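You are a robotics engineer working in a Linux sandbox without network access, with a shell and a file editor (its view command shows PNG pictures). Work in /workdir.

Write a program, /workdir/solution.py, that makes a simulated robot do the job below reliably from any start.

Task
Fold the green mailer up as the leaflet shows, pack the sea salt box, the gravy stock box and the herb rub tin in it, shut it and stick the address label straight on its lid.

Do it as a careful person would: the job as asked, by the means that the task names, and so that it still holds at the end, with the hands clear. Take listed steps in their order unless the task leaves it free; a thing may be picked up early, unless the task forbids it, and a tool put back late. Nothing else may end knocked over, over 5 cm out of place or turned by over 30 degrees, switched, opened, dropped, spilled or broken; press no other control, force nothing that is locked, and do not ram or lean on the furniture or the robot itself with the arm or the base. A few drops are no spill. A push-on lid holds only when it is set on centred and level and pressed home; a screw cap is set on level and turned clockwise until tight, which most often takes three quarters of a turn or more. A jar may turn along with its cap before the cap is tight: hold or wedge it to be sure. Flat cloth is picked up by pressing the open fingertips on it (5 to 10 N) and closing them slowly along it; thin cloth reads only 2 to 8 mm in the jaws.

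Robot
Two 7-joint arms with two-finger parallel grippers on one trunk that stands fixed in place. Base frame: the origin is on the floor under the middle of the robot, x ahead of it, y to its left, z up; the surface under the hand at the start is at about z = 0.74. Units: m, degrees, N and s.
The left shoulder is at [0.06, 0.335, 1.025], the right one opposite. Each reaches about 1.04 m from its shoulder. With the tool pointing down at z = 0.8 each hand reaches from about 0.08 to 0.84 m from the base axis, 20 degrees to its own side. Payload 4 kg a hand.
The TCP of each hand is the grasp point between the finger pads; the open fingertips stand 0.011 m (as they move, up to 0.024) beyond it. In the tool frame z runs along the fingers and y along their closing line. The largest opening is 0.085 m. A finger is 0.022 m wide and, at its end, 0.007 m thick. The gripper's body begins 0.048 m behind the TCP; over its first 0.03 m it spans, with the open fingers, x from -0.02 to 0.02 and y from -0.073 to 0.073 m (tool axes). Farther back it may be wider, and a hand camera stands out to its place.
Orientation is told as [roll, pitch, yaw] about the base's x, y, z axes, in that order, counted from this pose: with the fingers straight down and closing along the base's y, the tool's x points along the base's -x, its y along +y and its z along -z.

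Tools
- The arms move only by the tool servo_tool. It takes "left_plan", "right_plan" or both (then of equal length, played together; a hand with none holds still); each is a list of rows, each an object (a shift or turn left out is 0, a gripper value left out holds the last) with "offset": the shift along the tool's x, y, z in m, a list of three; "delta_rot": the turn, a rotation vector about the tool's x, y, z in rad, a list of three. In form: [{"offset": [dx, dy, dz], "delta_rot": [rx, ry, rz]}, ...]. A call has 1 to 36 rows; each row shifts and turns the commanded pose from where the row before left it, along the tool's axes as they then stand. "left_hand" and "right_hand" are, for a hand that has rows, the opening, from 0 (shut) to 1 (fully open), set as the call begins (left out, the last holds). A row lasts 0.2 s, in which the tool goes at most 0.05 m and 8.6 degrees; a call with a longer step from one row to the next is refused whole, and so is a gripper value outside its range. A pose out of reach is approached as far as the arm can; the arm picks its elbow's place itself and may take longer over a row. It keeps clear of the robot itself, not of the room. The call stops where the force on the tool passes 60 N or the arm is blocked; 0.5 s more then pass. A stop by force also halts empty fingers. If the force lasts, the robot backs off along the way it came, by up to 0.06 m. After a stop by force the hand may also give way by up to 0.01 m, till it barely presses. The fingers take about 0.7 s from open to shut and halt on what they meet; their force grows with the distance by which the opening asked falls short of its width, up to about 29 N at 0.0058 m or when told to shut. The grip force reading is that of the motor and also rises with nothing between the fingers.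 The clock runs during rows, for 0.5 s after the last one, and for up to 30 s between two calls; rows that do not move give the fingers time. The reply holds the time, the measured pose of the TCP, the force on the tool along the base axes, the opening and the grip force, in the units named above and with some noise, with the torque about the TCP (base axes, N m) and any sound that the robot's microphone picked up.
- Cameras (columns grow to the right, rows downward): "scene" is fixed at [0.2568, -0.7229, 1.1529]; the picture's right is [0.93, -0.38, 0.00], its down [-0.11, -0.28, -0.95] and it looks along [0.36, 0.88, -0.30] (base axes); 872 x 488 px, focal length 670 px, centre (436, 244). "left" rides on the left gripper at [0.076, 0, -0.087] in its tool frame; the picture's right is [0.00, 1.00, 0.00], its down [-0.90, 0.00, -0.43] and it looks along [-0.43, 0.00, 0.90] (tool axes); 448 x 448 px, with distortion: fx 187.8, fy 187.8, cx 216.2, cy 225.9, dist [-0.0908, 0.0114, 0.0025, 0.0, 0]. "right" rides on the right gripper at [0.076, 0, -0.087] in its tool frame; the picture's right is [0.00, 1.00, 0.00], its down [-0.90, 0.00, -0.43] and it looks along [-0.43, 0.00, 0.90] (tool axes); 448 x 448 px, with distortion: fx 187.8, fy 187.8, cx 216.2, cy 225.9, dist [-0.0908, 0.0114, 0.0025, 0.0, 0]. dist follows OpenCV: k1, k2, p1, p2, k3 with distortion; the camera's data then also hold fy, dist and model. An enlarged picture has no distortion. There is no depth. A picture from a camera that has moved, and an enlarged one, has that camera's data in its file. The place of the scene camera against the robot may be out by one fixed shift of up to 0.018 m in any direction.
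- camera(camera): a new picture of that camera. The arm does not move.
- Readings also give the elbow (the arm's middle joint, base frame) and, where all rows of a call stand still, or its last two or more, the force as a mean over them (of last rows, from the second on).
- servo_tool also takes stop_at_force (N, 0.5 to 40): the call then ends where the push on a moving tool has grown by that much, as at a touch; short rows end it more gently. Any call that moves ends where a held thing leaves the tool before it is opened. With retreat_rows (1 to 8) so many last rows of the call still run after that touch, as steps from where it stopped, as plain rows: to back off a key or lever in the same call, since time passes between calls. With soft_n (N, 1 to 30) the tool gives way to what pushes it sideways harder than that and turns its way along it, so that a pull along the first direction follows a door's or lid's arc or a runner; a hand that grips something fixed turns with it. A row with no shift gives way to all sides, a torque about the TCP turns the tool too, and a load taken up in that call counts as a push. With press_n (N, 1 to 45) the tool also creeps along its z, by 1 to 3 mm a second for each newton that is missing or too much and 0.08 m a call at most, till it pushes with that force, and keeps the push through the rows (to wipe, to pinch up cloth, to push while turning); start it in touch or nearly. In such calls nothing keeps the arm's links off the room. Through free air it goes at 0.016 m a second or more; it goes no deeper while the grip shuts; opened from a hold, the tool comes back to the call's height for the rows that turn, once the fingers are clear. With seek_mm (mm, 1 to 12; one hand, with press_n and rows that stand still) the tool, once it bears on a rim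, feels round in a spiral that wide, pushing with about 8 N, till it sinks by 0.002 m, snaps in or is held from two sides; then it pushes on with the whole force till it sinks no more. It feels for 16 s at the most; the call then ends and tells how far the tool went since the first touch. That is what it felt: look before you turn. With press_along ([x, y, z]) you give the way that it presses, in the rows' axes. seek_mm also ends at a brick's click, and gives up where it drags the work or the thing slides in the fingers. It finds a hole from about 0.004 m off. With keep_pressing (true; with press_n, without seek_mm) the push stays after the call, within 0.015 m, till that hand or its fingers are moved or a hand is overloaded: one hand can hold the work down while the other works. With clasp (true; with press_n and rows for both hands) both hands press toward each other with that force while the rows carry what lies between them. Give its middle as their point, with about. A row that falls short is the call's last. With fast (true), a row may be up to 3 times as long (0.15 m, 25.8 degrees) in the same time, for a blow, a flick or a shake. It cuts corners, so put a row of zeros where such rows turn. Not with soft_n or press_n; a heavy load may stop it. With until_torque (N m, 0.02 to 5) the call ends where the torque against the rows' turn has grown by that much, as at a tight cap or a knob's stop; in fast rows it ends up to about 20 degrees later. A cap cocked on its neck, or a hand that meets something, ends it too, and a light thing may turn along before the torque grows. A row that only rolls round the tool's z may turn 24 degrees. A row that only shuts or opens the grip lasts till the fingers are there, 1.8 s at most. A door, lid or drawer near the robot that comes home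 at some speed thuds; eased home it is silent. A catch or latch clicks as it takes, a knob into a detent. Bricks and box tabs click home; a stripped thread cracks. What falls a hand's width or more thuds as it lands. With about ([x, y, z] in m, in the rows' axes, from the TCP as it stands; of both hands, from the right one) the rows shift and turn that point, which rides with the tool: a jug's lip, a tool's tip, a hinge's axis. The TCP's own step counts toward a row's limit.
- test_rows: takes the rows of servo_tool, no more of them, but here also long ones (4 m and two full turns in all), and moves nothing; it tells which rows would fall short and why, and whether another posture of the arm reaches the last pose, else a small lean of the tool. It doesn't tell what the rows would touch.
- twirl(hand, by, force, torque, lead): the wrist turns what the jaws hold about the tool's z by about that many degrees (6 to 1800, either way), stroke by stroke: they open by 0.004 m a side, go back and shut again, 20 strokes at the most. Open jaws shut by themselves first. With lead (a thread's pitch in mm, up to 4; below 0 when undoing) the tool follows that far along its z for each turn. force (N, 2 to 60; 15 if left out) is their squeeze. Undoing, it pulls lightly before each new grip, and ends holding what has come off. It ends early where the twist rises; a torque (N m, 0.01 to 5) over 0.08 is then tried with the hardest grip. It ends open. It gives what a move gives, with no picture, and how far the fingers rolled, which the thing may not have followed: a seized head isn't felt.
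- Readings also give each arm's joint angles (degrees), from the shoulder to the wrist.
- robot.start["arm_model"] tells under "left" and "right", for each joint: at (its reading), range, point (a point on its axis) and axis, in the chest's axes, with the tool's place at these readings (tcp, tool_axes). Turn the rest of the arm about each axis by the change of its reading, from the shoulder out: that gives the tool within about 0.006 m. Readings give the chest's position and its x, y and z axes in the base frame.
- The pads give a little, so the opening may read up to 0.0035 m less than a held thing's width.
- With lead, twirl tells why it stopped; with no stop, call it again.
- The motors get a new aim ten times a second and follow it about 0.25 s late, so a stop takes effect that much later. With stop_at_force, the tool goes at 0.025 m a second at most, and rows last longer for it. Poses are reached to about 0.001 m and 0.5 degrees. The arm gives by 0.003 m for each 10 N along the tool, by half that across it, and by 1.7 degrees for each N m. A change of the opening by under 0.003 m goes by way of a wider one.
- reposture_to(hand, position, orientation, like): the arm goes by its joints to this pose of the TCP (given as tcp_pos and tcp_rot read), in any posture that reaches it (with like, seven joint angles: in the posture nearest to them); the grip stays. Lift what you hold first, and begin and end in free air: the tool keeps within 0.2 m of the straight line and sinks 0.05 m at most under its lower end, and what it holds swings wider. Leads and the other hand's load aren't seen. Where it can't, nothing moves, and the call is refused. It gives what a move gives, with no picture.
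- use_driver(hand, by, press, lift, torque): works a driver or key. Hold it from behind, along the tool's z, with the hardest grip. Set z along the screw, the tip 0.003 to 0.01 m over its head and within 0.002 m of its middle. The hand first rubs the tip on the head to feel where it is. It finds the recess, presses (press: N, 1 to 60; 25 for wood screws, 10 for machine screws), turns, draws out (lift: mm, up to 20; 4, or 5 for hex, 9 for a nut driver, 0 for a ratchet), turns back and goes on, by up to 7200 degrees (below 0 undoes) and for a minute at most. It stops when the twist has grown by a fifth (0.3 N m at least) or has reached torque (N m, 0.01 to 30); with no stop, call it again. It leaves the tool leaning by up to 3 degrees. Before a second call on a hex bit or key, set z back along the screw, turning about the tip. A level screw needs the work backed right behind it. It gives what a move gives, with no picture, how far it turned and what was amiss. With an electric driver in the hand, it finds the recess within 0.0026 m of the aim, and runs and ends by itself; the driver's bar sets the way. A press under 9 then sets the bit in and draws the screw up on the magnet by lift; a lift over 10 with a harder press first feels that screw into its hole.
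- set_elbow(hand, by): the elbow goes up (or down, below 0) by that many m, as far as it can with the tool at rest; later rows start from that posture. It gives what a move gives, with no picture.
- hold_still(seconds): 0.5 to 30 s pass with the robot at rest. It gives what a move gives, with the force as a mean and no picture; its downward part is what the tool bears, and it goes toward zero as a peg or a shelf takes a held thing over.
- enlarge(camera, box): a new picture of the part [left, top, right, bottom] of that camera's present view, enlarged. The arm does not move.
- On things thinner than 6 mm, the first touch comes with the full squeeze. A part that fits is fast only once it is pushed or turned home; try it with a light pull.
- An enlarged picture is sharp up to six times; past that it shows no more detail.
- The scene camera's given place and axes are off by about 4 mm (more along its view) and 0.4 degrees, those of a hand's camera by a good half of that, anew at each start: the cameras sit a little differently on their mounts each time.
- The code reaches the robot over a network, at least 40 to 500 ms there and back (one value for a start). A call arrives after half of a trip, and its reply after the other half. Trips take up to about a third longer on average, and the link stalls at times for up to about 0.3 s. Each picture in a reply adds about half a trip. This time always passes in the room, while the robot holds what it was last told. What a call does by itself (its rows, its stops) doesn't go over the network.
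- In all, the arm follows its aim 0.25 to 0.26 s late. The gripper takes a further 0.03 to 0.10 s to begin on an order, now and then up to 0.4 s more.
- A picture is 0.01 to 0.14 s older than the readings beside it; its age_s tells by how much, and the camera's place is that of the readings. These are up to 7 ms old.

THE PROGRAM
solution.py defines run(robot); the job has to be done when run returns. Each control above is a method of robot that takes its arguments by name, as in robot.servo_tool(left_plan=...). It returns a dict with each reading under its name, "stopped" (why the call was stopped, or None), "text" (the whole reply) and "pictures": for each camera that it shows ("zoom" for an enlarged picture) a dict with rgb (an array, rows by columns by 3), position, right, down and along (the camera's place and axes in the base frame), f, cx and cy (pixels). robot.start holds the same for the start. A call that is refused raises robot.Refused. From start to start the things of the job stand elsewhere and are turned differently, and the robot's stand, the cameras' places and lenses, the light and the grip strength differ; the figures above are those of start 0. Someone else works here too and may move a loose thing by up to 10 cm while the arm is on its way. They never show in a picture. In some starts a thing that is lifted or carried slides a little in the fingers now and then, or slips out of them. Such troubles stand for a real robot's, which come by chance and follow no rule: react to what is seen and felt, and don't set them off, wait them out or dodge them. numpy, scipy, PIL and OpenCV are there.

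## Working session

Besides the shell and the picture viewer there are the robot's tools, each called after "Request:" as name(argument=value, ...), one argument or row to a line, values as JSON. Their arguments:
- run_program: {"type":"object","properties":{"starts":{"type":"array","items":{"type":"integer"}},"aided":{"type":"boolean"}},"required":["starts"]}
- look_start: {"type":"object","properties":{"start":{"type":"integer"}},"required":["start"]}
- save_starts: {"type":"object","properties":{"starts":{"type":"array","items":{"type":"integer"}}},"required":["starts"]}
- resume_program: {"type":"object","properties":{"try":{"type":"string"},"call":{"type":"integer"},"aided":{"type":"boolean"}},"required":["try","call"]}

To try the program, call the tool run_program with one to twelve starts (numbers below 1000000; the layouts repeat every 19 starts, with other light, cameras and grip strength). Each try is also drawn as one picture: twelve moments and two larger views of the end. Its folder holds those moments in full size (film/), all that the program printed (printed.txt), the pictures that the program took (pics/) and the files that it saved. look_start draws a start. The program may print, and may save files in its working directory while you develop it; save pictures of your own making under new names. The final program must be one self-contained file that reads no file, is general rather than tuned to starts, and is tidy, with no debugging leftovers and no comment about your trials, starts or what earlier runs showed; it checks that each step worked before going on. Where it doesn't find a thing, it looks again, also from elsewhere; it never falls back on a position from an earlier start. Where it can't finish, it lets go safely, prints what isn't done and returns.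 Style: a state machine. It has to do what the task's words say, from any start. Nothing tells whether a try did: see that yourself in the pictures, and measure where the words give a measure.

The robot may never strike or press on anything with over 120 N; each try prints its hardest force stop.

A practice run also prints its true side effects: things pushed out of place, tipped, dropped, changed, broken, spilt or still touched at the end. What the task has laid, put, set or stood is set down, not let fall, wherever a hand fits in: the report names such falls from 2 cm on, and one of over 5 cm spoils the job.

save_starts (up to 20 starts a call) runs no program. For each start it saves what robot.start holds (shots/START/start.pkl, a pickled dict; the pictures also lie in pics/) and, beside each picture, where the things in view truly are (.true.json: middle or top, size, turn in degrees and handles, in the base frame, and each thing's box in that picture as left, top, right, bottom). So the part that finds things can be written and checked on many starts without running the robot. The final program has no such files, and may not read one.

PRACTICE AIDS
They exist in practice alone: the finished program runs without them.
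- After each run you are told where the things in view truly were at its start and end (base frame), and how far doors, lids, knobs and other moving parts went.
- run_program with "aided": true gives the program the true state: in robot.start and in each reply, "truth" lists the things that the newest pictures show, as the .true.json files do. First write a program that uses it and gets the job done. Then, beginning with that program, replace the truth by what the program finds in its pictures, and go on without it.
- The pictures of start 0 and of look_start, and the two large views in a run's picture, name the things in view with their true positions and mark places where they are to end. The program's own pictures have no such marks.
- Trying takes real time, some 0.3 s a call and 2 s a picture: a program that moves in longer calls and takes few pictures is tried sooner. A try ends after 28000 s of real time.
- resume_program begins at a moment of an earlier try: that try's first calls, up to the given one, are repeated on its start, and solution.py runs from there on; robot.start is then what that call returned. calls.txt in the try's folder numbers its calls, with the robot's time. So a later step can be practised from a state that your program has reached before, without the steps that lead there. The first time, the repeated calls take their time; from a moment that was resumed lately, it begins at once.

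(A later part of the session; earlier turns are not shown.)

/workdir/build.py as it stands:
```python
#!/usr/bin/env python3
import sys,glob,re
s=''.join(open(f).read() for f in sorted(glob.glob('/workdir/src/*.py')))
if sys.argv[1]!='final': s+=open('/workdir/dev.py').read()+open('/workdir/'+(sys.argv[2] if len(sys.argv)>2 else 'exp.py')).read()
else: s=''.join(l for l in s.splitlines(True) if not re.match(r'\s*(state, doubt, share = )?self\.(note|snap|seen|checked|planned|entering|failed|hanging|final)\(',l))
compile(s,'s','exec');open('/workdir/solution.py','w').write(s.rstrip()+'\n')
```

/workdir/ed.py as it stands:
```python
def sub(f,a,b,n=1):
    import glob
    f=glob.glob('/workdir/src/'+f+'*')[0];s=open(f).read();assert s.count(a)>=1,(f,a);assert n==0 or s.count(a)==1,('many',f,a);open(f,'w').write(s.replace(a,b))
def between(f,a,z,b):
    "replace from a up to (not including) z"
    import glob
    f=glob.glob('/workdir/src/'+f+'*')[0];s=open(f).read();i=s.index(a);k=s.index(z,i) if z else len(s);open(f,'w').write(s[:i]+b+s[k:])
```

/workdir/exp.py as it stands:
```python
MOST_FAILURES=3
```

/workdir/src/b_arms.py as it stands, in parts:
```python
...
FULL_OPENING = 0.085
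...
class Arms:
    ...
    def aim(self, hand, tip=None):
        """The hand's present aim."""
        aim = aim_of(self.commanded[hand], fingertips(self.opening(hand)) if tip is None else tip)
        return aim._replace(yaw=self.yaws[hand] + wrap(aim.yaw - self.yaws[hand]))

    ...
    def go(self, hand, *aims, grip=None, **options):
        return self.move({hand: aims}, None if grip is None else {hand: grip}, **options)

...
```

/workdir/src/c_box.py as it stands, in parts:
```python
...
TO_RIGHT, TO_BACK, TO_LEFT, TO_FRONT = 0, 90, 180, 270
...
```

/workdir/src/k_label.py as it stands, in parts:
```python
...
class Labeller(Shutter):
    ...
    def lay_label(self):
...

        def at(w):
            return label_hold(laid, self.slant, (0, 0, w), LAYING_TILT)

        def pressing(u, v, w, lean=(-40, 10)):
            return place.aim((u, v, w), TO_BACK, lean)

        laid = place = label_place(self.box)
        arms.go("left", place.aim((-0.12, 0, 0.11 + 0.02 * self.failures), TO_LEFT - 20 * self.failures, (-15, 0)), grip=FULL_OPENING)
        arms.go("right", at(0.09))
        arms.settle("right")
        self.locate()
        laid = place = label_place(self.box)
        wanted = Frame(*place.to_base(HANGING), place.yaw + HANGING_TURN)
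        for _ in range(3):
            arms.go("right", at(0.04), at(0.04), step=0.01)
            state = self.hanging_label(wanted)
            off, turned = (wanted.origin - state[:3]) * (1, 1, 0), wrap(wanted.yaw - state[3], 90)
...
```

```bash
cd /workdir && python3 - <<'E'
from ed import *
sub('k_','''        arms.go("left", place.aim((-0.12, 0, 0.11 + 0.02 * self.failures), TO_LEFT - 20 * self.failures, (-15, 0)), grip=FULL_OPENING)
''','''        aside = self.failures % 3
        arms.go("left", place.aim((-0.12, 0, 0.11 + 0.02 * aside), TO_LEFT - 20 * aside, (-15, 0)), grip=FULL_OPENING)
''')
E
echo "" > exp.py; ./build.py dev && for n in 1 5 7; do python3 dry.py $n 2>&1 | cut -c1-330; done; cat src/d_sight.py | head -150
```

```text
The mailer is folded, packed, shut and labelled.
== find the things #0 t0 real0 == slide the blank to the table's edge #18 t17 real2   plan z0.7400 at [569,26] -121.8 goal [497,50] 18   plan z0.7400 at [497,50] -90.0 goal [497,50] 1 == crease the back wall #45 t54 real3 == crease the front wall #63 t100 real3 == stand the front wall up #74 t118 real3 == stand the back wall up 
The mailer is folded, packed, shut and labelled.
== find the things #0 t0 real0 == slide the blank to the table's edge #18 t17 real2   plan z0.7400 at [585,111] 117.1 goal [437,120] 35   plan z0.7400 at [524,160] 176.3 goal [437,120] 22   plan z0.7400 at [437,120] 270.0 goal [437,120] 1 == crease the back wall #56 t74 real3 == crease the front wall #74 t120 real3 == stand the 
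The mailer is folded, packed, shut and labelled.
== find the things #0 t0 real0 == slide the blank to the table's edge #18 t17 real2   plan z0.7400 at [536,72] 154.1 goal [433,60] 33   plan z0.7400 at [530,94] 178.3 goal [433,60] 22   plan z0.7400 at [433,60] 270.0 goal [433,60] 1 == crease the back wall #56 t73 real3 == crease the front wall #71 t104 real3 == stand the front 
# ---------------------------------------------------------------------------- seeing

CAMERAS = HANDS + ("scene",)
MOUNT_SPREAD = {"left": vec(*[0.003] * 3, *[0.005] * 3), "right": vec(*[0.003] * 3, *[0.005] * 3),
                "scene": vec(*[0.012] * 3, *[0.008] * 3)}

# `measure` is how strongly a pixel shows the colour; `least` is the share of its brightness that counts.
Colour = namedtuple("Colour", "measure least")
GREEN = Colour(lambda r, g, b: g - np.maximum(r, b), 0.13)
BLUE = Colour(lambda r, g, b: np.minimum(b - r, 2.5 * (b - g)), 0.06)
RED = Colour(lambda r, g, b: r - g - 1.5 * np.maximum(g - b, 0), 0.055)
YELLOW = Colour(lambda r, g, b: np.minimum(r, g) - b - np.abs(r - g) / 2, 0.11)
WHITE = Colour(lambda r, g, b: cv2.morphologyEx(np.minimum(r, b), cv2.MORPH_CLOSE, np.ones((5, 5))) - 0.7, 0.0)


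class View:
    """A picture without distortion, its colours as shares of the table's grey."""

    def __init__(self, camera, picture, mount):
        self.camera, self.mount = camera, mount
        self.given = vec(*picture["position"]), np.column_stack([picture[key] for key in ("right", "down", "along")])
        self.lens = np.array([[picture["f"], 0, picture["cx"]], [0, picture.get("fy", picture["f"]), picture["cy"]], [0, 0, 1]])
        rgb = np.ascontiguousarray(picture["rgb"]).astype(np.float32)
        light = rgb.reshape(-1, 3)[::7]
        light = light[np.ptp(light, axis=1) < 0.25 * light.max(1)]
        rgb /= np.median(light[light[:, 1] >= np.percentile(light[:, 1], 65)], 0)
        if "dist" in picture:
            bent, self.lens = self.lens, self.lens + [[0, 0, 30], [0, 0, 30], [0, 0, 0]]
            size = rgb.shape[1] + 60, rgb.shape[0] + 60
            maps = cv2.initUndistortRectifyMap(bent, vec(*picture["dist"]), None, self.lens, size, cv2.CV_32FC1)
            rgb = cv2.remap(rgb, *maps, cv2.INTER_LINEAR)
        self.rgb = cv2.GaussianBlur(rgb, (0, 0), 0.6)
        self.brightness = self.rgb.max(2)
        self.chroma = self.brightness - self.rgb.min(2)
        self.behind_arms = np.zeros(self.brightness.shape, np.uint8)
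        self.layers = {}

    def dark(self, limit=0.36):
        return (self.brightness < limit) & (self.chroma < 0.05)

    def own_hand(self, limit=0.36):
        """The dark pixels that join up with the bottom of a hand camera's picture."""
        dark = self.dark(limit) & (self.camera in HANDS)
        blobs = cv2.connectedComponents(dark.astype(np.uint8))[1]
        return dark & np.isin(blobs, blobs[-1])

    def mask(self, balls, farthest):
        """Note what the balls hide that are nearer than the given point."""
        eye, axes = self.pose()
        for middle, radius in balls:
            depth = (middle - eye) @ axes[:, 2]
            if radius + 0.02 < depth and np.linalg.norm(middle - eye) < np.linalg.norm(farthest - eye) + 0.08:
                cv2.circle(self.behind_arms, self.project(middle).astype(int).tolist(), int(self.lens[0, 0] * radius / depth), 1, -1)

    def pose(self):
        place, axes = self.given
        return place + axes @ self.mount[:3], axes @ Rotation.from_rotvec(self.mount[3:]).as_matrix()

    def matrix(self):
        place, axes = self.pose()
        return self.lens @ np.column_stack([axes.T, -axes.T @ place])

    def project(self, points):
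        matrix = self.matrix()
        image = points @ matrix[:, :3].T + matrix[:, 3]
        return image[..., :2] / np.maximum(image[..., 2:], 0.01)

    def plain(self):
        """Which pixels look like bare table."""
        contrast = cv2.morphologyEx(self.rgb, cv2.MORPH_GRADIENT, np.ones((3, 3))).max(2)
        busy = (contrast > 0.08) | (self.chroma > 0.06) | (self.brightness < 0.55)
        return cv2.morphologyEx(busy.astype(np.uint8), cv2.MORPH_CLOSE, np.ones((9, 9))) == 0

    def layer(self, colour):
        """How strongly each pixel shows a colour, and a vote: 1 for it, -1 against, 0 where hidden."""
        if colour not in self.layers:
            measure = colour.measure(*cv2.split(self.rgb))
            shown = (measure > colour.least * (self.brightness + 0.08)).astype(np.uint8)
            shown = cv2.morphologyEx(shown, cv2.MORPH_CLOSE, np.ones((3, 3)))
            hidden = (self.own_hand(0.72) if colour is WHITE else self.dark()) | (self.behind_arms > 0)
            if colour is WHITE:
                shown[hidden] = 0
            self.layers[colour] = measure, np.where(shown, 1, np.where(hidden, 0, -1)).astype(np.float32)
        return self.layers[colour]


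def sample(image, pixels):
    return cv2.remap(image, pixels.astype(np.float32), None, cv2.INTER_LINEAR)


class Chart:
    """A grid over the work area, for pictures laid out on a level plane: x down the rows, y across."""

    def __init__(self, cell, corner=(0.1, -0.8), size=(1.0, 1.7)):
        self.cell, self.corner = cell, vec(*corner)
        self.shape = tuple(np.round(vec(*size) / cell).astype(int))

    def place_of(self, index):
        return self.corner + self.cell * np.asarray(index)

    def index_of(self, place):
        return np.clip(np.round((place - self.corner) / self.cell).astype(int), 0, vec(*self.shape).astype(int) - 1)

    def read(self, image, places):
        return image[tuple(np.moveaxis(self.index_of(places[..., :2]), -1, 0))]

    def lay(self, view, image, z):
        plane = np.array([[0, self.cell, self.corner[0]], [self.cell, 0, self.corner[1]], [0, 0, z], [0, 0, 1]])
        warp = view.matrix() @ plane
        rows, columns = np.indices(self.shape)
        ahead = warp[2, 0] * columns + warp[2, 1] * rows + warp[2, 2] > 0.01
        return ahead * cv2.warpPerspective(image.astype(np.float32), warp, self.shape[::-1], flags=cv2.INTER_LINEAR | cv2.WARP_INVERSE_MAP)

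    def votes(self, views, colour, z):
        """The mean vote of the views that see each cell."""
        laid = np.array([self.lay(view, view.layer(colour)[1], z) for view in views])
        return laid.sum(0) / np.maximum(np.abs(laid).sum(0), 1)

    def paint(self, polygons):
        image = np.zeros(self.shape, np.uint8)
        for polygon in polygons:
            corners = (polygon[:, :2] - self.corner)[:, ::-1] / self.cell
            cv2.fillConvexPoly(image, np.round(corners * 16).astype(np.int32), 1, shift=4)
        return image

    def places(self):
        return self.place_of(np.moveaxis(np.indices(self.shape), 0, -1))

    def distance_from(self, place):
        return np.linalg.norm(self.places() - place[:2], axis=2)

    def distance_to(self, taken):
        return self.cell * cv2.distanceTransform((taken == 0).astype(np.uint8), cv2.DIST_L2, 5)


def rectangle(u0, u1, v0, v1):
    return [(u0, v0), (u1, v0), (u1, v1), (u0, v1)]


def covered(corners, normals, eye, rays, depth=np.inf):
    """Which rays from the eye pass through a convex face, within that multiple of their length."""
    relative = corners - eye
    sides = np.tensordot(rays, np.cross(relative, np.roll(relative, -1, 1)), (1, 2))
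    reach = (relative[:, 0] * normals).sum(1) / (rays @ normals.T + 1e-12)
    return (((sides >= 0).all(2) | (sides <= 0).all(2)) & (reach > 0) & (reach < depth)).any(1)


class Shape:
    """Convex faces on hinged parts. Its state is x, y, z, yaw and the angle of each hinge."""
```

```bash
cd /workdir && cp -r src bak/src_069
```

```text
(no output)
```

Request:
run_program(
  starts=[77,96,65,84,43,62,52,50,41,48,54,55],
  aided=true,
)

```text
start 77: the program ran to its end; ended at 857 s after 496 calls; force stops 0; side effects: none; picture: runs/069_start77/film.png
truly, at the start (base frame, m): green mailer middle [0.569, 0.026, 0.741], turned -122.0 degrees; sea salt box middle [0.58, 0.273, 0.749], turned 98.0 degrees; green mailer inside top [0.573, 0.024, 0.743], turned -122.0 degrees; gravy stock box middle [0.56, 0.386, 0.748], turned 72.0 degrees; herb rub tin middle [0.879, 0.314, 0.749], turned 19.0 degrees; address label middle [0.599, -0.37, 0.815], turned -56.0 degrees; green mailer right outer wall middle [0.498, -0.089, 0.741], turned to -0.0 degrees (shut 90.0, open 0.0); green mailer right wall top middle [0.477, -0.123, 0.741], turned to 0.0 degrees (shut 90.0, open 0.0); green mailer right front ear middle [0.425, -0.028, 0.741], turned to -0.0 degrees (shut 90.0, open 0.0); green mailer right inner wall middle [0.456, -0.156, 0.741], turned to 0.0 degrees (shut 90.0, open 0.0); green mailer right back ear middle [0.585, -0.127, 0.741], turned to 0.0 degrees (shut 90.0, open 0.0); green mailer left front ear middle [0.553, 0.178, 0.741], turned to -0.0 degrees (shut 90.0, open 0.0); green mailer front wall middle [0.488, 0.076, 0.741], turned to 0.0 degrees (shut 90.0, open 0.0); green mailer left inner wall middle [0.682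, 0.207, 0.741], turned to 0.0 degrees (shut 90.0, open 0.0); green mailer back wall middle [0.65, -0.025, 0.741], turned to -0.0 degrees (shut 90.0, open 0.0); green mailer left wall top middle [0.661, 0.174, 0.741], turned to 0.0 degrees (shut 90.0, open 0.0)
truly, at the end (base frame, m): green mailer middle [0.557, 0.048, 0.741], turned -75.0 degrees; address label middle [0.566, 0.02, 0.814], turned -76.0 degrees; green mailer left wall top middle [0.533, 0.14, 0.815], turned to 81.4 degrees (shut 90.0, open 0.0); green mailer right wall top middle [0.582, -0.044, 0.815], turned to 86.3 degrees (shut 90.0, open 0.0); green mailer right lid wing middle [0.581, -0.036, 0.785], turned to 89.2 degrees (shut 90.0, open 0.0); green mailer left lid wing middle [0.536, 0.133, 0.785], turned to 89.2 degrees (shut 90.0, open 0.0); green mailer left outer wall middle [0.532, 0.143, 0.778], turned to 89.7 degrees (shut 90.0, open 0.0); green mailer right outer wall middle [0.583, -0.047, 0.778], turned to 89.6 degrees (shut 90.0, open 0.0); green mailer left inner wall middle [0.534, 0.136, 0.78], turned to 98.0 degrees (shut 90.0, open 0.0); green mailer right inner wall middle [0.581, -0.041, 0.779], turned to 93.1 degrees (shut 90.0, open 0.0); green mailer lid middle [0.558, 0.048, 0.812], turned to 91.3 degrees (shut 90.0, open 0.0); green mailer front wall middle [0.5, 0.032, 0.778], turned to 89.1 degrees (shut 90.0, open 0.0); green mailer back wall middle [0.614, 0.063, 0.778], turned to 91.0 degrees (shut 90.0, open 0.0); label feeder middle [0.629, -0.349, 0.777], turned -56.0 degrees
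truly, parts that move: green mailer right outer wall turns from 90 (shut) to 0 (open) degrees: -0 at the start, -0 to 90.3 on the way, 89.6 at the end; green mailer right wall top turns from 90 (shut) to 0 (open) degrees: 0 at the start, 0 to 99.8 on the way, 86.3 at the end; green mailer right front ear turns from 90 (shut) to 0 (open) degrees: -0 at the start, -37.3 to 167.3 on the way, 89.5 at the end; green mailer right inner wall turns from 90 (shut) to 0 (open) degrees: 0 at the start, 0 to 110.3 on the way, 93.1 at the end; green mailer right back ear turns from 90 (shut) to 0 (open) degrees: 0 at the start, -74 to 165.2 on the way, 89.5 at the end; green mailer left front ear turns from 90 (shut) to 0 (open) degrees: -0 at the start, -37.3 to 170.1 on the way, 89.5 at the end; green mailer front wall turns from 90 (shut) to 0 (open) degrees: 0 at the start, 0 to 151.8 on the way, 89.1 at the end; green mailer left inner wall turns from 90 (shut) to 0 (open) degrees: 0 at the start, 0 to 110.7 on the way, 98 at the end
Could not peel the label: the label does not peel off.
The mailer is folded, packed, shut and labelled.

start 96: the program ran to its end; ended at 815 s after 461 calls; force stops 0; side effects: none; picture: runs/069_start96/film.png
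truly, at the start (base frame, m): green mailer middle [0.569, 0.026, 0.741], turned -122.0 degrees; sea salt box middle [0.58, 0.273, 0.749], turned 98.0 degrees; green mailer inside top [0.573, 0.024, 0.743], turned -122.0 degrees; gravy stock box middle [0.56, 0.386, 0.748], turned 72.0 degrees; herb rub tin middle [0.879, 0.314, 0.749], turned 19.0 degrees; address label middle [0.599, -0.37, 0.815], turned -56.0 degrees; green mailer right wall top middle [0.477, -0.123, 0.741], turned to 0.0 degrees (shut 90.0, open 0.0); green mailer right inner wall middle [0.456, -0.156, 0.741], turned to 0.0 degrees (shut 90.0, open 0.0); green mailer right outer wall middle [0.498, -0.089, 0.741], turned to -0.0 degrees (shut 90.0, open 0.0); green mailer left front ear middle [0.553, 0.178, 0.741], turned to -0.0 degrees (shut 90.0, open 0.0); green mailer right front ear middle [0.425, -0.028, 0.741], turned to -0.0 degrees (shut 90.0, open 0.0); green mailer right back ear middle [0.585, -0.127, 0.741], turned to 0.0 degrees (shut 90.0, open 0.0); green mailer front wall middle [0.488, 0.076, 0.741], turned to 0.0 degrees (shut 90.0, open 0.0); green mailer left outer wall middle [0.64, 0.14, 0.741], turned to -0.0 degrees (shut 90.0, open 0.0); green mailer left wall top middle [0.661, 0.174, 0.741], turned to 0.0 degrees (shut 90.0, open 0.0); green mailer left inner wall middle [0.682, 0.207, 0.741], turned to 0.0 degrees (shut 90.0, open 0.0)
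truly, at the end (base frame, m): green mailer middle [0.52, 0.052, 0.741], turned -60.0 degrees; address label middle [0.537, 0.027, 0.814], turned -61.0 degrees; green mailer right wall top middle [0.567, -0.031, 0.815], turned to 83.4 degrees (shut 90.0, open 0.0); green mailer left wall top middle [0.473, 0.135, 0.815], turned to 81.4 degrees (shut 90.0, open 0.0); green mailer right lid wing middle [0.564, -0.023, 0.785], turned to 90.2 degrees (shut 90.0, open 0.0); green mailer left lid wing middle [0.479, 0.129, 0.785], turned to 89.2 degrees (shut 90.0, open 0.0); green mailer right outer wall middle [0.568, -0.034, 0.778], turned to 89.7 degrees (shut 90.0, open 0.0); green mailer right inner wall middle [0.565, -0.028, 0.779], turned to 96.0 degrees (shut 90.0, open 0.0); green mailer left outer wall middle [0.471, 0.137, 0.778], turned to 89.7 degrees (shut 90.0, open 0.0); green mailer left inner wall middle [0.475, 0.131, 0.78], turned to 98.0 degrees (shut 90.0, open 0.0); green mailer lid middle [0.52, 0.052, 0.812], turned to 91.8 degrees (shut 90.0, open 0.0); green mailer front wall middle [0.467, 0.022, 0.778], turned to 88.4 degrees (shut 90.0, open 0.0); green mailer tuck flap middle [0.471, 0.024, 0.777], turned to 87.8 degrees (shut 90.0, open 0.0); green mailer back wall middle [0.571, 0.081, 0.778], turned to 90.5 degrees (shut 90.0, open 0.0); label feeder middle [0.629, -0.349, 0.777], turned -56.0 degrees
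truly, parts that move: green mailer right wall top turns from 90 (shut) to 0 (open) degrees: 0 at the start, 0 to 99.7 on the way, 83.4 at the end; green mailer right inner wall turns from 90 (shut) to 0 (open) degrees: 0 at the start, 0 to 111.1 on the way, 96 at the end; green mailer right outer wall turns from 90 (shut) to 0 (open) degrees: -0 at the start, -0 to 90.3 on the way, 89.7 at the end; green mailer left front ear turns from 90 (shut) to 0 (open) degrees: -0 at the start, -16.1 to 172 on the way, 89.5 at the end; green mailer right front ear turns from 90 (shut) to 0 (open) degrees: -0 at the start, -16.1 to 168.2 on the way, 89.5 at the end; green mailer right back ear turns from 90 (shut) to 0 (open) degrees: 0 at the start, -76.7 to 166.2 on the way, 89.5 at the end; green mailer front wall turns from 90 (shut) to 0 (open) degrees: 0 at the start, 0 to 144.3 on the way, 88.4 at the end; green mailer left outer wall turns from 90 (shut) to 0 (open) degrees: -0 at the start, -0 to 90.3 on the way, 89.7 at the end
The mailer is folded, packed, shut and labelled.

start 65: the program ran to its end; ended at 1206 s after 693 calls; force stops 0; side effects: none; picture: runs/069_start65/film.png
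truly, at the start (base frame, m): green mailer middle [0.543, 0.122, 0.741], turned -84.0 degrees; sea salt box middle [0.47, 0.452, 0.749], turned -162.0 degrees; green mailer inside top [0.547, 0.122, 0.743], turned -84.0 degrees; gravy stock box middle [0.641, 0.392, 0.748], turned 119.0 degrees; herb rub tin middle [0.747, 0.399, 0.749], turned 120.0 degrees; address label middle [0.745, -0.177, 0.815], turned -54.0 degrees; green mailer left inner wall middle [0.522, 0.335, 0.741], turned to 0.0 degrees (shut 90.0, open 0.0); green mailer right front ear middle [0.461, -0.008, 0.741], turned to -0.0 degrees (shut 90.0, open 0.0); green mailer front wall middle [0.448, 0.113, 0.741], turned to 0.0 degrees (shut 90.0, open 0.0); green mailer left wall top middle [0.526, 0.296, 0.741], turned to 0.0 degrees (shut 90.0, open 0.0); green mailer right outer wall middle [0.556, -0.012, 0.741], turned to -0.0 degrees (shut 90.0, open 0.0); green mailer right wall top middle [0.56, -0.052, 0.741], turned to 0.0 degrees (shut 90.0, open 0.0); green mailer left outer wall middle [0.53, 0.256, 0.741], turned to -0.0 degrees (shut 90.0, open 0.0); green mailer right inner wall middle [0.563, -0.091, 0.741], turned to 0.0 degrees (shut 90.0, open 0.0); green mailer left front ear middle [0.437, 0.234, 0.741], turned to -0.0 degrees (shut 90.0, open 0.0); green mailer left back ear middle [0.625, 0.252, 0.741], turned to 0.0 degrees (shut 90.0, open 0.0)
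truly, at the end (base frame, m): green mailer middle [0.505, 0.08, 0.741], turned -54.0 degrees; address label middle [0.691, -0.045, 0.74], turned -178.0 degrees; label feeder middle [0.775, -0.155, 0.777], turned -54.0 degrees; green mailer right wall top middle [0.561, 0.002, 0.815], turned to 84.1 degrees (shut 90.0, open 0.0); green mailer left wall top middle [0.449, 0.157, 0.815], turned to 85.9 degrees (shut 90.0, open 0.0); green mailer right outer wall middle [0.563, 0.0, 0.778], turned to 89.7 degrees (shut 90.0, open 0.0); green mailer left outer wall middle [0.448, 0.16, 0.778], turned to 89.6 degrees (shut 90.0, open 0.0); green mailer right front ear middle [0.534, -0.017, 0.777], turned to 89.5 degrees (shut 90.0, open 0.0); green mailer right inner wall middle [0.558, 0.005, 0.779], turned to 95.3 degrees (shut 90.0, open 0.0); green mailer right lid wing middle [0.557, 0.01, 0.785], turned to 89.2 degrees (shut 90.0, open 0.0); green mailer left inner wall middle [0.452, 0.154, 0.779], turned to 93.5 degrees (shut 90.0, open 0.0); green mailer lid middle [0.505, 0.08, 0.812], turned to 91.4 degrees (shut 90.0, open 0.0); green mailer front wall middle [0.457, 0.045, 0.778], turned to 89.2 degrees (shut 90.0, open 0.0); green mailer tuck flap middle [0.459, 0.047, 0.777], turned to 88.3 degrees (shut 90.0, open 0.0); green mailer back wall middle [0.552, 0.114, 0.778], turned to 90.9 degrees (shut 90.0, open 0.0); leaflet middle [0.988, 0.13, 0.873], turned -90.0 degrees
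truly, parts that move: green mailer left inner wall turns from 90 (shut) to 0 (open) degrees: 0 at the start, 0 to 113.3 on the way, 93.5 at the end; green mailer right front ear turns from 90 (shut) to 0 (open) degrees: -0 at the start, -39.7 to 165.1 on the way, 89.5 at the end; green mailer front wall turns from 90 (shut) to 0 (open) degrees: 0 at the start, -0.1 to 152.4 on the way, 89.2 at the end; green mailer left wall top turns from 90 (shut) to 0 (open) degrees: 0 at the start, -0.5 to 99.9 on the way, 85.9 at the end; green mailer right outer wall turns from 90 (shut) to 0 (open) degrees: -0 at the start, -0 to 90.4 on the way, 89.7 at the end; green mailer right wall top turns from 90 (shut) to 0 (open) degrees: 0 at the start, 0 to 99.2 on the way, 84.1 at the end; green mailer left outer wall turns from 90 (shut) to 0 (open) degrees: -0 at the start, -0.5 to 90.5 on the way, 89.6 at the end; green mailer right inner wall turns from 90 (shut) to 0 (open) degrees: 0 at the start, 0 to 116.6 on the way, 95.3 at the end
Could not peel the label: the label does not peel off.
Could not peel the label: the label does not peel off.
Could not press the label down: the label is not seen lying straight on the lid.
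Could not press the label down: the label is not seen lying straight on the lid.
Could not press the label down: the label is not seen lying straight on the lid.
Could not press the label down: the label is not seen lying straight on the lid.
Could not press the label down: the label is not seen lying straight on the lid.
Not done: press the label down.

start 84: the program ran to its end; ended at 770 s after 468 calls; force stops 0; side effects: none; picture: runs/069_start84/film.png
truly, at the start (base frame, m): green mailer middle [0.543, 0.122, 0.741], turned -84.0 degrees; sea salt box middle [0.47, 0.452, 0.749], turned -162.0 degrees; green mailer inside top [0.547, 0.122, 0.743], turned -84.0 degrees; gravy stock box middle [0.641, 0.392, 0.748], turned 119.0 degrees; herb rub tin middle [0.748, 0.399, 0.749], turned 120.0 degrees; address label middle [0.745, -0.177, 0.815], turned -54.0 degrees; green mailer right front ear middle [0.461, -0.008, 0.741], turned to -0.0 degrees (shut 90.0, open 0.0); green mailer front wall middle [0.448, 0.113, 0.741], turned to 0.0 degrees (shut 90.0, open 0.0); green mailer left inner wall middle [0.522, 0.335, 0.741], turned to 0.0 degrees (shut 90.0, open 0.0); green mailer right outer wall middle [0.556, -0.013, 0.741], turned to -0.0 degrees (shut 90.0, open 0.0); green mailer left wall top middle [0.526, 0.296, 0.741], turned to 0.0 degrees (shut 90.0, open 0.0); green mailer right wall top middle [0.56, -0.052, 0.741], turned to 0.0 degrees (shut 90.0, open 0.0); green mailer right inner wall middle [0.563, -0.091, 0.741], turned to 0.0 degrees (shut 90.0, open 0.0); green mailer left outer wall middle [0.53, 0.256, 0.741], turned to -0.0 degrees (shut 90.0, open 0.0); green mailer left front ear middle [0.437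, 0.234, 0.741], turned to -0.0 degrees (shut 90.0, open 0.0); green mailer right back ear middle [0.648, 0.01, 0.741], turned to 0.0 degrees (shut 90.0, open 0.0)
truly, at the end (base frame, m): green mailer middle [0.486, 0.134, 0.741], turned -60.0 degrees; address label middle [0.502, 0.108, 0.814], turned -61.0 degrees; green mailer left wall top middle [0.439, 0.217, 0.815], turned to 79.0 degrees (shut 90.0, open 0.0); green mailer lid middle [0.487, 0.135, 0.812], turned to 91.8 degrees (shut 90.0, open 0.0); green mailer left inner wall middle [0.441, 0.214, 0.78], turned to 100.3 degrees (shut 90.0, open 0.0); green mailer left outer wall middle [0.438, 0.22, 0.778], turned to 89.7 degrees (shut 90.0, open 0.0); green mailer back wall middle [0.537, 0.163, 0.778], turned to 90.5 degrees (shut 90.0, open 0.0); green mailer right wall top middle [0.533, 0.051, 0.815], turned to 83.2 degrees (shut 90.0, open 0.0); green mailer tuck flap middle [0.437, 0.107, 0.777], turned to 87.8 degrees (shut 90.0, open 0.0); green mailer front wall middle [0.434, 0.105, 0.778], turned to 89.5 degrees (shut 90.0, open 0.0); green mailer right outer wall middle [0.535, 0.048, 0.778], turned to 89.7 degrees (shut 90.0, open 0.0); green mailer right lid wing middle [0.531, 0.059, 0.785], turned to 89.2 degrees (shut 90.0, open 0.0); green mailer right inner wall middle [0.531, 0.055, 0.779], turned to 96.2 degrees (shut 90.0, open 0.0); label feeder middle [0.775, -0.155, 0.777], turned -54.0 degrees
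truly, parts that move: green mailer right front ear turns from 90 (shut) to 0 (open) degrees: -0 at the start, -44.5 to 165.2 on the way, 89.5 at the end; green mailer front wall turns from 90 (shut) to 0 (open) degrees: 0 at the start, 0 to 153.9 on the way, 89.5 at the end; green mailer left inner wall turns from 90 (shut) to 0 (open) degrees: 0 at the start, 0 to 108.3 on the way, 100.3 at the end; green mailer right outer wall turns from 90 (shut) to 0 (open) degrees: -0 at the start, -0 to 90.3 on the way, 89.7 at the end; green mailer left wall top turns from 90 (shut) to 0 (open) degrees: 0 at the start, -0.5 to 91.4 on the way, 79 at the end; green mailer right wall top turns from 90 (shut) to 0 (open) degrees: 0 at the start, 0 to 99.9 on the way, 83.2 at the end; green mailer right inner wall turns from 90 (shut) to 0 (open) degrees: 0 at the start, 0 to 108.8 on the way, 96.2 at the end; green mailer left outer wall turns from 90 (shut) to 0 (open) degrees: -0 at the start, -0 to 90.3 on the way, 89.7 at the end
The mailer is folded, packed, shut and labelled.

start 43: the program ran to its end; ended at 883 s after 543 calls; force stops 0; side effects: none; picture: runs/069_start43/film.png
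truly, at the start (base frame, m): green mailer middle [0.585, 0.111, 0.741], turned 117.0 degrees; sea salt box middle [0.405, 0.52, 0.749], turned 82.0 degrees; green mailer inside top [0.581, 0.11, 0.743], turned 117.0 degrees; gravy stock box middle [0.425, 0.409, 0.748], turned 94.0 degrees; herb rub tin middle [0.538, 0.444, 0.749], turned 37.0 degrees; address label middle [0.494, -0.283, 0.815], turned -63.0 degrees; green mailer right inner wall middle [0.487, 0.302, 0.741], turned to 0.0 degrees (shut 90.0, open 0.0); green mailer tuck flap middle [0.336, -0.016, 0.741], turned to -0.0 degrees (shut 90.0, open 0.0); green mailer lid middle [0.416, 0.025, 0.741], turned to -0.0 degrees (shut 90.0, open 0.0); green mailer right wall top middle [0.505, 0.267, 0.741], turned to 0.0 degrees (shut 90.0, open 0.0); green mailer left lid wing middle [0.468, -0.077, 0.741], turned to 0.0 degrees (shut 90.0, open 0.0); green mailer right front ear middle [0.613, 0.262, 0.741], turned to -0.0 degrees (shut 90.0, open 0.0); green mailer right outer wall middle [0.523, 0.232, 0.741], turned to -0.0 degrees (shut 90.0, open 0.0); green mailer right lid wing middle [0.364, 0.127, 0.741], turned to 0.0 degrees (shut 90.0, open 0.0); green mailer back wall middle [0.5, 0.068, 0.741], turned to -0.0 degrees (shut 90.0, open 0.0); green mailer left back ear middle [0.556, -0.04, 0.741], turned to 0.0 degrees (shut 90.0, open 0.0)
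truly, at the end (base frame, m): green mailer middle [0.442, 0.12, 0.741], turned -76.0 degrees; address label middle [0.451, 0.093, 0.814], turned -77.0 degrees; green mailer left wall top middle [0.418, 0.212, 0.815], turned to 81.2 degrees (shut 90.0, open 0.0); green mailer left lid wing middle [0.422, 0.205, 0.785], turned to 89.2 degrees (shut 90.0, open 0.0); green mailer lid middle [0.442, 0.12, 0.812], turned to 91.3 degrees (shut 90.0, open 0.0); green mailer left inner wall middle [0.419, 0.209, 0.78], turned to 98.2 degrees (shut 90.0, open 0.0); green mailer left outer wall middle [0.417, 0.215, 0.778], turned to 89.7 degrees (shut 90.0, open 0.0); green mailer right wall top middle [0.465, 0.028, 0.814], turned to 91.6 degrees (shut 90.0, open 0.0); label feeder middle [0.527, -0.266, 0.777], turned -62.0 degrees; green mailer back wall middle [0.498, 0.134, 0.778], turned to 91.0 degrees (shut 90.0, open 0.0); green mailer right outer wall middle [0.466, 0.025, 0.778], turned to 89.6 degrees (shut 90.0, open 0.0); green mailer right lid wing middle [0.465, 0.036, 0.785], turned to 89.2 degrees (shut 90.0, open 0.0); green mailer right inner wall middle [0.465, 0.031, 0.778], turned to 87.8 degrees (shut 90.0, open 0.0); green mailer front wall middle [0.384, 0.105, 0.778], turned to 89.2 degrees (shut 90.0, open 0.0)
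truly, parts that move: green mailer right inner wall turns from 90 (shut) to 0 (open) degrees: 0 at the start, 0 to 113.6 on the way, 87.8 at the end; green mailer tuck flap turns from 90 (shut) to 0 (open) degrees: -0 at the start, -2.9 to 113.5 on the way, 88.4 at the end; green mailer lid turns from 90 (shut) to 0 (open) degrees: -0 at the start, -18 to 91.3 on the way, 91.3 at the end; green mailer right wall top turns from 90 (shut) to 0 (open) degrees: 0 at the start, 0 to 99.5 on the way, 91.6 at the end; green mailer left lid wing turns from 90 (shut) to 0 (open) degrees: 0 at the start, -6.7 to 167.3 on the way, 89.2 at the end; green mailer right front ear turns from 90 (shut) to 0 (open) degrees: -0 at the start, -39.9 to 165.7 on the way, 89.5 at the end; green mailer right outer wall turns from 90 (shut) to 0 (open) degrees: -0 at the start, -0 to 90.5 on the way, 89.6 at the end; green mailer right lid wing turns from 90 (shut) to 0 (open) degrees: 0 at the start, 0 to 172 on the way, 89.2 at the end
Could not peel the label: the label does not peel off.
Could not peel the label: the label does not peel off.
After letting go: it found no way there; nothing moved.
The mailer is folded, packed, shut and labelled.

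start 62: the program ran to its end; ended at 147 s after 95 calls; force stops 0; side effects: none; picture: runs/069_start62/film.png
truly, at the start (base frame, m): green mailer middle [0.585, 0.111, 0.741], turned 117.0 degrees; sea salt box middle [0.405, 0.52, 0.749], turned 82.0 degrees; green mailer inside top [0.581, 0.11, 0.743], turned 117.0 degrees; gravy stock box middle [0.425, 0.409, 0.748], turned 94.0 degrees; herb rub tin middle [0.538, 0.444, 0.749], turned 37.0 degrees; address label middle [0.494, -0.283, 0.815], turned -63.0 degrees; green mailer lid middle [0.416, 0.025, 0.741], turned to -0.0 degrees (shut 90.0, open 0.0); green mailer tuck flap middle [0.336, -0.016, 0.741], turned to -0.0 degrees (shut 90.0, open 0.0); green mailer right lid wing middle [0.364, 0.127, 0.741], turned to 0.0 degrees (shut 90.0, open 0.0); green mailer back wall middle [0.5, 0.068, 0.741], turned to -0.0 degrees (shut 90.0, open 0.0); green mailer left lid wing middle [0.468, -0.077, 0.741], turned to 0.0 degrees (shut 90.0, open 0.0); green mailer right back ear middle [0.446, 0.177, 0.741], turned to 0.0 degrees (shut 90.0, open 0.0); green mailer left back ear middle [0.556, -0.04, 0.741], turned to 0.0 degrees (shut 90.0, open 0.0); green mailer right outer wall middle [0.523, 0.232, 0.741], turned to -0.0 degrees (shut 90.0, open 0.0); green mailer right wall top middle [0.505, 0.267, 0.741], turned to 0.0 degrees (shut 90.0, open 0.0); green mailer right inner wall middle [0.487, 0.302, 0.741], turned to 0.0 degrees (shut 90.0, open 0.0)
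truly, at the end (base frame, m): green mailer middle [0.585, 0.111, 0.741], turned 117.0 degrees; sea salt box middle [0.405, 0.52, 0.749], turned 82.0 degrees; green mailer inside top [0.581, 0.11, 0.743], turned 117.0 degrees; gravy stock box middle [0.425, 0.409, 0.748], turned 94.0 degrees; herb rub tin middle [0.538, 0.444, 0.749], turned 37.0 degrees; address label middle [0.494, -0.283, 0.815], turned -63.0 degrees; green mailer right inner wall middle [0.487, 0.302, 0.741], turned to 0.0 degrees (shut 90.0, open 0.0); green mailer right wall top middle [0.505, 0.267, 0.741], turned to 0.0 degrees (shut 90.0, open 0.0); label feeder middle [0.527, -0.266, 0.777], turned -63.0 degrees; green mailer right outer wall middle [0.523, 0.232, 0.741], turned to -0.0 degrees (shut 90.0, open 0.0); green mailer right back ear middle [0.446, 0.177, 0.741], turned to 0.0 degrees (shut 90.0, open 0.0); green mailer right front ear middle [0.613, 0.262, 0.741], turned to -0.0 degrees (shut 90.0, open 0.0); green mailer right lid wing middle [0.364, 0.127, 0.741], turned to 0.0 degrees (shut 90.0, open 0.0)
truly, parts that move: green mailer lid turns from 90 (shut) to 0 (open) degrees: -0 at the start, -0 to -0 on the way, -0 at the end; green mailer tuck flap turns from 90 (shut) to 0 (open) degrees: -0 at the start, -0 to -0 on the way, -0 at the end; green mailer right lid wing turns from 90 (shut) to 0 (open) degrees: 0 at the start, 0 to 0 on the way, 0 at the end; green mailer back wall turns from 90 (shut) to 0 (open) degrees: -0 at the start, -0 to -0 on the way, -0 at the end; green mailer left lid wing turns from 90 (shut) to 0 (open) degrees: 0 at the start, 0 to 0 on the way, 0 at the end; green mailer right back ear turns from 90 (shut) to 0 (open) degrees: 0 at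 the start, 0 to 0 on the way, 0 at the end; green mailer left back ear turns from 90 (shut) to 0 (open) degrees: 0 at the start, 0 to 0 on the way, 0 at the end; green mailer right outer wall turns from 90 (shut) to 0 (open) degrees: -0 at the start, -0 to -0 on the way, -0 at the end
Could not find the things: not all things are to be seen.
Could not find the things: not all things are to be seen.
Could not find the things: not all things are to be seen.
Could not find the things: not all things are to be seen.
Could not find the things: not all things are to be seen.
Not done: find the things; slide the blank to the table's edge; crease the back wall; crease the front wall; stand the front wall up; stand the back wall up; fold the right ears in; fold the left ears in; raise the left side; lock the left side; raise the right side; lock the right side; pack the sea salt box; pack the herb rub tin; pack the gravy stock box; fold the lid's flaps; shut the lid; bring the mailer within reach of the label; peel the label; lay the label on the lid; press the label down.

start 52: the program ran to its end; ended at 964 s after 478 calls; force stops 0; side effects: none; picture: runs/069_start52/film.png
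truly, at the start (base frame, m): green mailer middle [0.437, 0.085, 0.741], turned -84.0 degrees; sea salt box middle [0.411, 0.441, 0.749], turned 136.0 degrees; green mailer inside top [0.441, 0.085, 0.743], turned -84.0 degrees; gravy stock box middle [0.713, 0.315, 0.748], turned -171.0 degrees; herb rub tin middle [0.633, 0.386, 0.749], turned 92.0 degrees; address label middle [0.58, -0.266, 0.815], turned -85.0 degrees; green mailer right outer wall middle [0.452, -0.05, 0.741], turned to -0.0 degrees (shut 90.0, open 0.0); green mailer right wall top middle [0.456, -0.089, 0.741], turned to 0.0 degrees (shut 90.0, open 0.0); green mailer right inner wall middle [0.461, -0.128, 0.741], turned to 0.0 degrees (shut 90.0, open 0.0); green mailer right back ear middle [0.544, -0.026, 0.741], turned to 0.0 degrees (shut 90.0, open 0.0); green mailer right front ear middle [0.357, -0.046, 0.741], turned to -0.0 degrees (shut 90.0, open 0.0); green mailer back wall middle [0.532, 0.095, 0.741], turned to -0.0 degrees (shut 90.0, open 0.0); green mailer front wall middle [0.343, 0.074, 0.741], turned to -0.0 degrees (shut 90.0, open 0.0); green mailer left inner wall middle [0.414, 0.297, 0.741], turned to 0.0 degrees (shut 90.0, open 0.0); green mailer right lid wing middle [0.638, -0.008, 0.741], turned to 0.0 degrees (shut 90.0, open 0.0); green mailer left wall top middle [0.418, 0.258, 0.741], turned to 0.0 degrees (shut 90.0, open 0.0)
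truly, at the end (base frame, m): green mailer middle [0.445, 0.104, 0.741], turned -88.0 degrees; address label middle [0.447, 0.076, 0.814], turned -88.0 degrees; green mailer left wall top middle [0.442, 0.199, 0.815], turned to 81.6 degrees (shut 90.0, open 0.0); green mailer left lid wing middle [0.444, 0.191, 0.785], turned to 89.9 degrees (shut 90.0, open 0.0); green mailer left outer wall middle [0.442, 0.203, 0.778], turned to 89.7 degrees (shut 90.0, open 0.0); green mailer left inner wall middle [0.442, 0.196, 0.78], turned to 97.8 degrees (shut 90.0, open 0.0); green mailer right wall top middle [0.448, 0.009, 0.814], turned to 92.7 degrees (shut 90.0, open 0.0); green mailer lid middle [0.445, 0.104, 0.812], turned to 91.4 degrees (shut 90.0, open 0.0); green mailer back wall middle [0.503, 0.106, 0.778], turned to 90.9 degrees (shut 90.0, open 0.0); green mailer right lid wing middle [0.449, 0.017, 0.785], turned to 89.6 degrees (shut 90.0, open 0.0); green mailer right outer wall middle [0.448, 0.006, 0.778], turned to 89.6 degrees (shut 90.0, open 0.0); label feeder middle [0.617, -0.263, 0.777], turned -85.0 degrees; green mailer right inner wall middle [0.447, 0.013, 0.778], turned to 86.7 degrees (shut 90.0, open 0.0); green mailer front wall middle [0.385, 0.102, 0.778], turned to 89.2 degrees (shut 90.0, open 0.0)
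truly, parts that move: green mailer right outer wall turns from 90 (shut) to 0 (open) degrees: -0 at the start, -0 to 90.4 on the way, 89.6 at the end; green mailer right wall top turns from 90 (shut) to 0 (open) degrees: 0 at the start, 0 to 99.3 on the way, 92.7 at the end; green mailer right inner wall turns from 90 (shut) to 0 (open) degrees: 0 at the start, 0 to 111.4 on the way, 86.7 at the end; green mailer right back ear turns from 90 (shut) to 0 (open) degrees: 0 at the start, -75.8 to 167 on the way, 89.5 at the end; green mailer right front ear turns from 90 (shut) to 0 (open) degrees: -0 at the start, -48.4 to 168.2 on the way, 89.5 at the end; green mailer back wall turns from 90 (shut) to 0 (open) degrees: -0 at the start, -0 to 162.1 on the way, 90.9 at the end; green mailer front wall turns from 90 (shut) to 0 (open) degrees: -0 at the start, -0 to 154.9 on the way, 89.2 at the end; green mailer left inner wall turns from 90 (shut) to 0 (open) degrees: 0 at the start, 0 to 111 on the way, 97.8 at the end
Could not pack the sea salt box: the sea salt box slipped out of the hand.
The mailer is folded, packed, shut and labelled.

start 50: the program ran to its end; ended at 759 s after 455 calls; force stops 0; side effects: none; picture: runs/069_start50/film.png
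truly, at the start (base frame, m): green mailer middle [0.532, 0.039, 0.741], turned -48.0 degrees; sea salt box middle [0.534, 0.357, 0.749], turned 157.0 degrees; green mailer inside top [0.535, 0.041, 0.743], turned -48.0 degrees; gravy stock box middle [0.669, 0.413, 0.748], turned 62.0 degrees; herb rub tin middle [0.407, 0.476, 0.749], turned -27.0 degrees; address label middle [0.571, -0.269, 0.815], turned -95.0 degrees; green mailer left front ear middle [0.381, 0.065, 0.741], turned to -0.0 degrees (shut 90.0, open 0.0); green mailer front wall middle [0.462, -0.026, 0.741], turned to 0.0 degrees (shut 90.0, open 0.0); green mailer left outer wall middle [0.441, 0.138, 0.741], turned to -0.0 degrees (shut 90.0, open 0.0); green mailer left wall top middle [0.414, 0.168, 0.741], turned to 0.0 degrees (shut 90.0, open 0.0); green mailer right front ear middle [0.545, -0.114, 0.741], turned to -0.0 degrees (shut 90.0, open 0.0); green mailer left inner wall middle [0.388, 0.197, 0.741], turned to 0.0 degrees (shut 90.0, open 0.0); green mailer left back ear middle [0.52, 0.192, 0.741], turned to 0.0 degrees (shut 90.0, open 0.0); green mailer right outer wall middle [0.623, -0.061, 0.741], turned to -0.0 degrees (shut 90.0, open 0.0); green mailer left lid wing middle [0.595, 0.251, 0.741], turned to 0.0 degrees (shut 90.0, open 0.0); green mailer back wall middle [0.603, 0.103, 0.741], turned to -0.0 degrees (shut 90.0, open 0.0)
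truly, at the end (base frame, m): green mailer middle [0.443, 0.106, 0.741], turned -88.0 degrees; address label middle [0.445, 0.077, 0.814], turned -88.0 degrees; green mailer left wall top middle [0.439, 0.201, 0.815], turned to 81.0 degrees (shut 90.0, open 0.0); green mailer left lid wing middle [0.441, 0.193, 0.785], turned to 89.2 degrees (shut 90.0, open 0.0); green mailer left outer wall middle [0.438, 0.204, 0.778], turned to 89.7 degrees (shut 90.0, open 0.0); green mailer left inner wall middle [0.439, 0.197, 0.78], turned to 98.4 degrees (shut 90.0, open 0.0); green mailer right wall top middle [0.447, 0.011, 0.815], turned to 81.0 degrees (shut 90.0, open 0.0); green mailer lid middle [0.443, 0.106, 0.812], turned to 91.5 degrees (shut 90.0, open 0.0); green mailer back wall middle [0.501, 0.108, 0.778], turned to 90.8 degrees (shut 90.0, open 0.0); green mailer right lid wing middle [0.448, 0.019, 0.785], turned to 89.2 degrees (shut 90.0, open 0.0); green mailer right outer wall middle [0.447, 0.008, 0.778], turned to 89.7 degrees (shut 90.0, open 0.0); green mailer right inner wall middle [0.447, 0.015, 0.78], turned to 98.3 degrees (shut 90.0, open 0.0); label feeder middle [0.608, -0.272, 0.777], turned -95.0 degrees; green mailer front wall middle [0.383, 0.103, 0.778], turned to 89.2 degrees (shut 90.0, open 0.0)
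truly, parts that move: green mailer left front ear turns from 90 (shut) to 0 (open) degrees: -0 at the start, -50.8 to 172 on the way, 89.5 at the end; green mailer front wall turns from 90 (shut) to 0 (open) degrees: 0 at the start, 0 to 155.7 on the way, 89.2 at the end; green mailer left outer wall turns from 90 (shut) to 0 (open) degrees: -0 at the start, -0.2 to 90.5 on the way, 89.7 at the end; green mailer left wall top turns from 90 (shut) to 0 (open) degrees: 0 at the start, -0.6 to 99.9 on the way, 81 at the end; green mailer right front ear turns from 90 (shut) to 0 (open) degrees: -0 at the start, -50.8 to 167.4 on the way, 89.5 at the end; green mailer left inner wall turns from 90 (shut) to 0 (open) degrees: 0 at the start, 0 to 113.6 on the way, 98.4 at the end; green mailer left back ear turns from 90 (shut) to 0 (open) degrees: 0 at the start, -74.9 to 161.9 on the way, 89.5 at the end; green mailer right outer wall turns from 90 (shut) to 0 (open) degrees: -0 at the start, -0 to 90.5 on the way, 89.7 at the end
The mailer is folded, packed, shut and labelled.

start 41: the program ran to its end; ended at 801 s after 462 calls; force stops 0; side effects: none; picture: runs/069_start41/film.png
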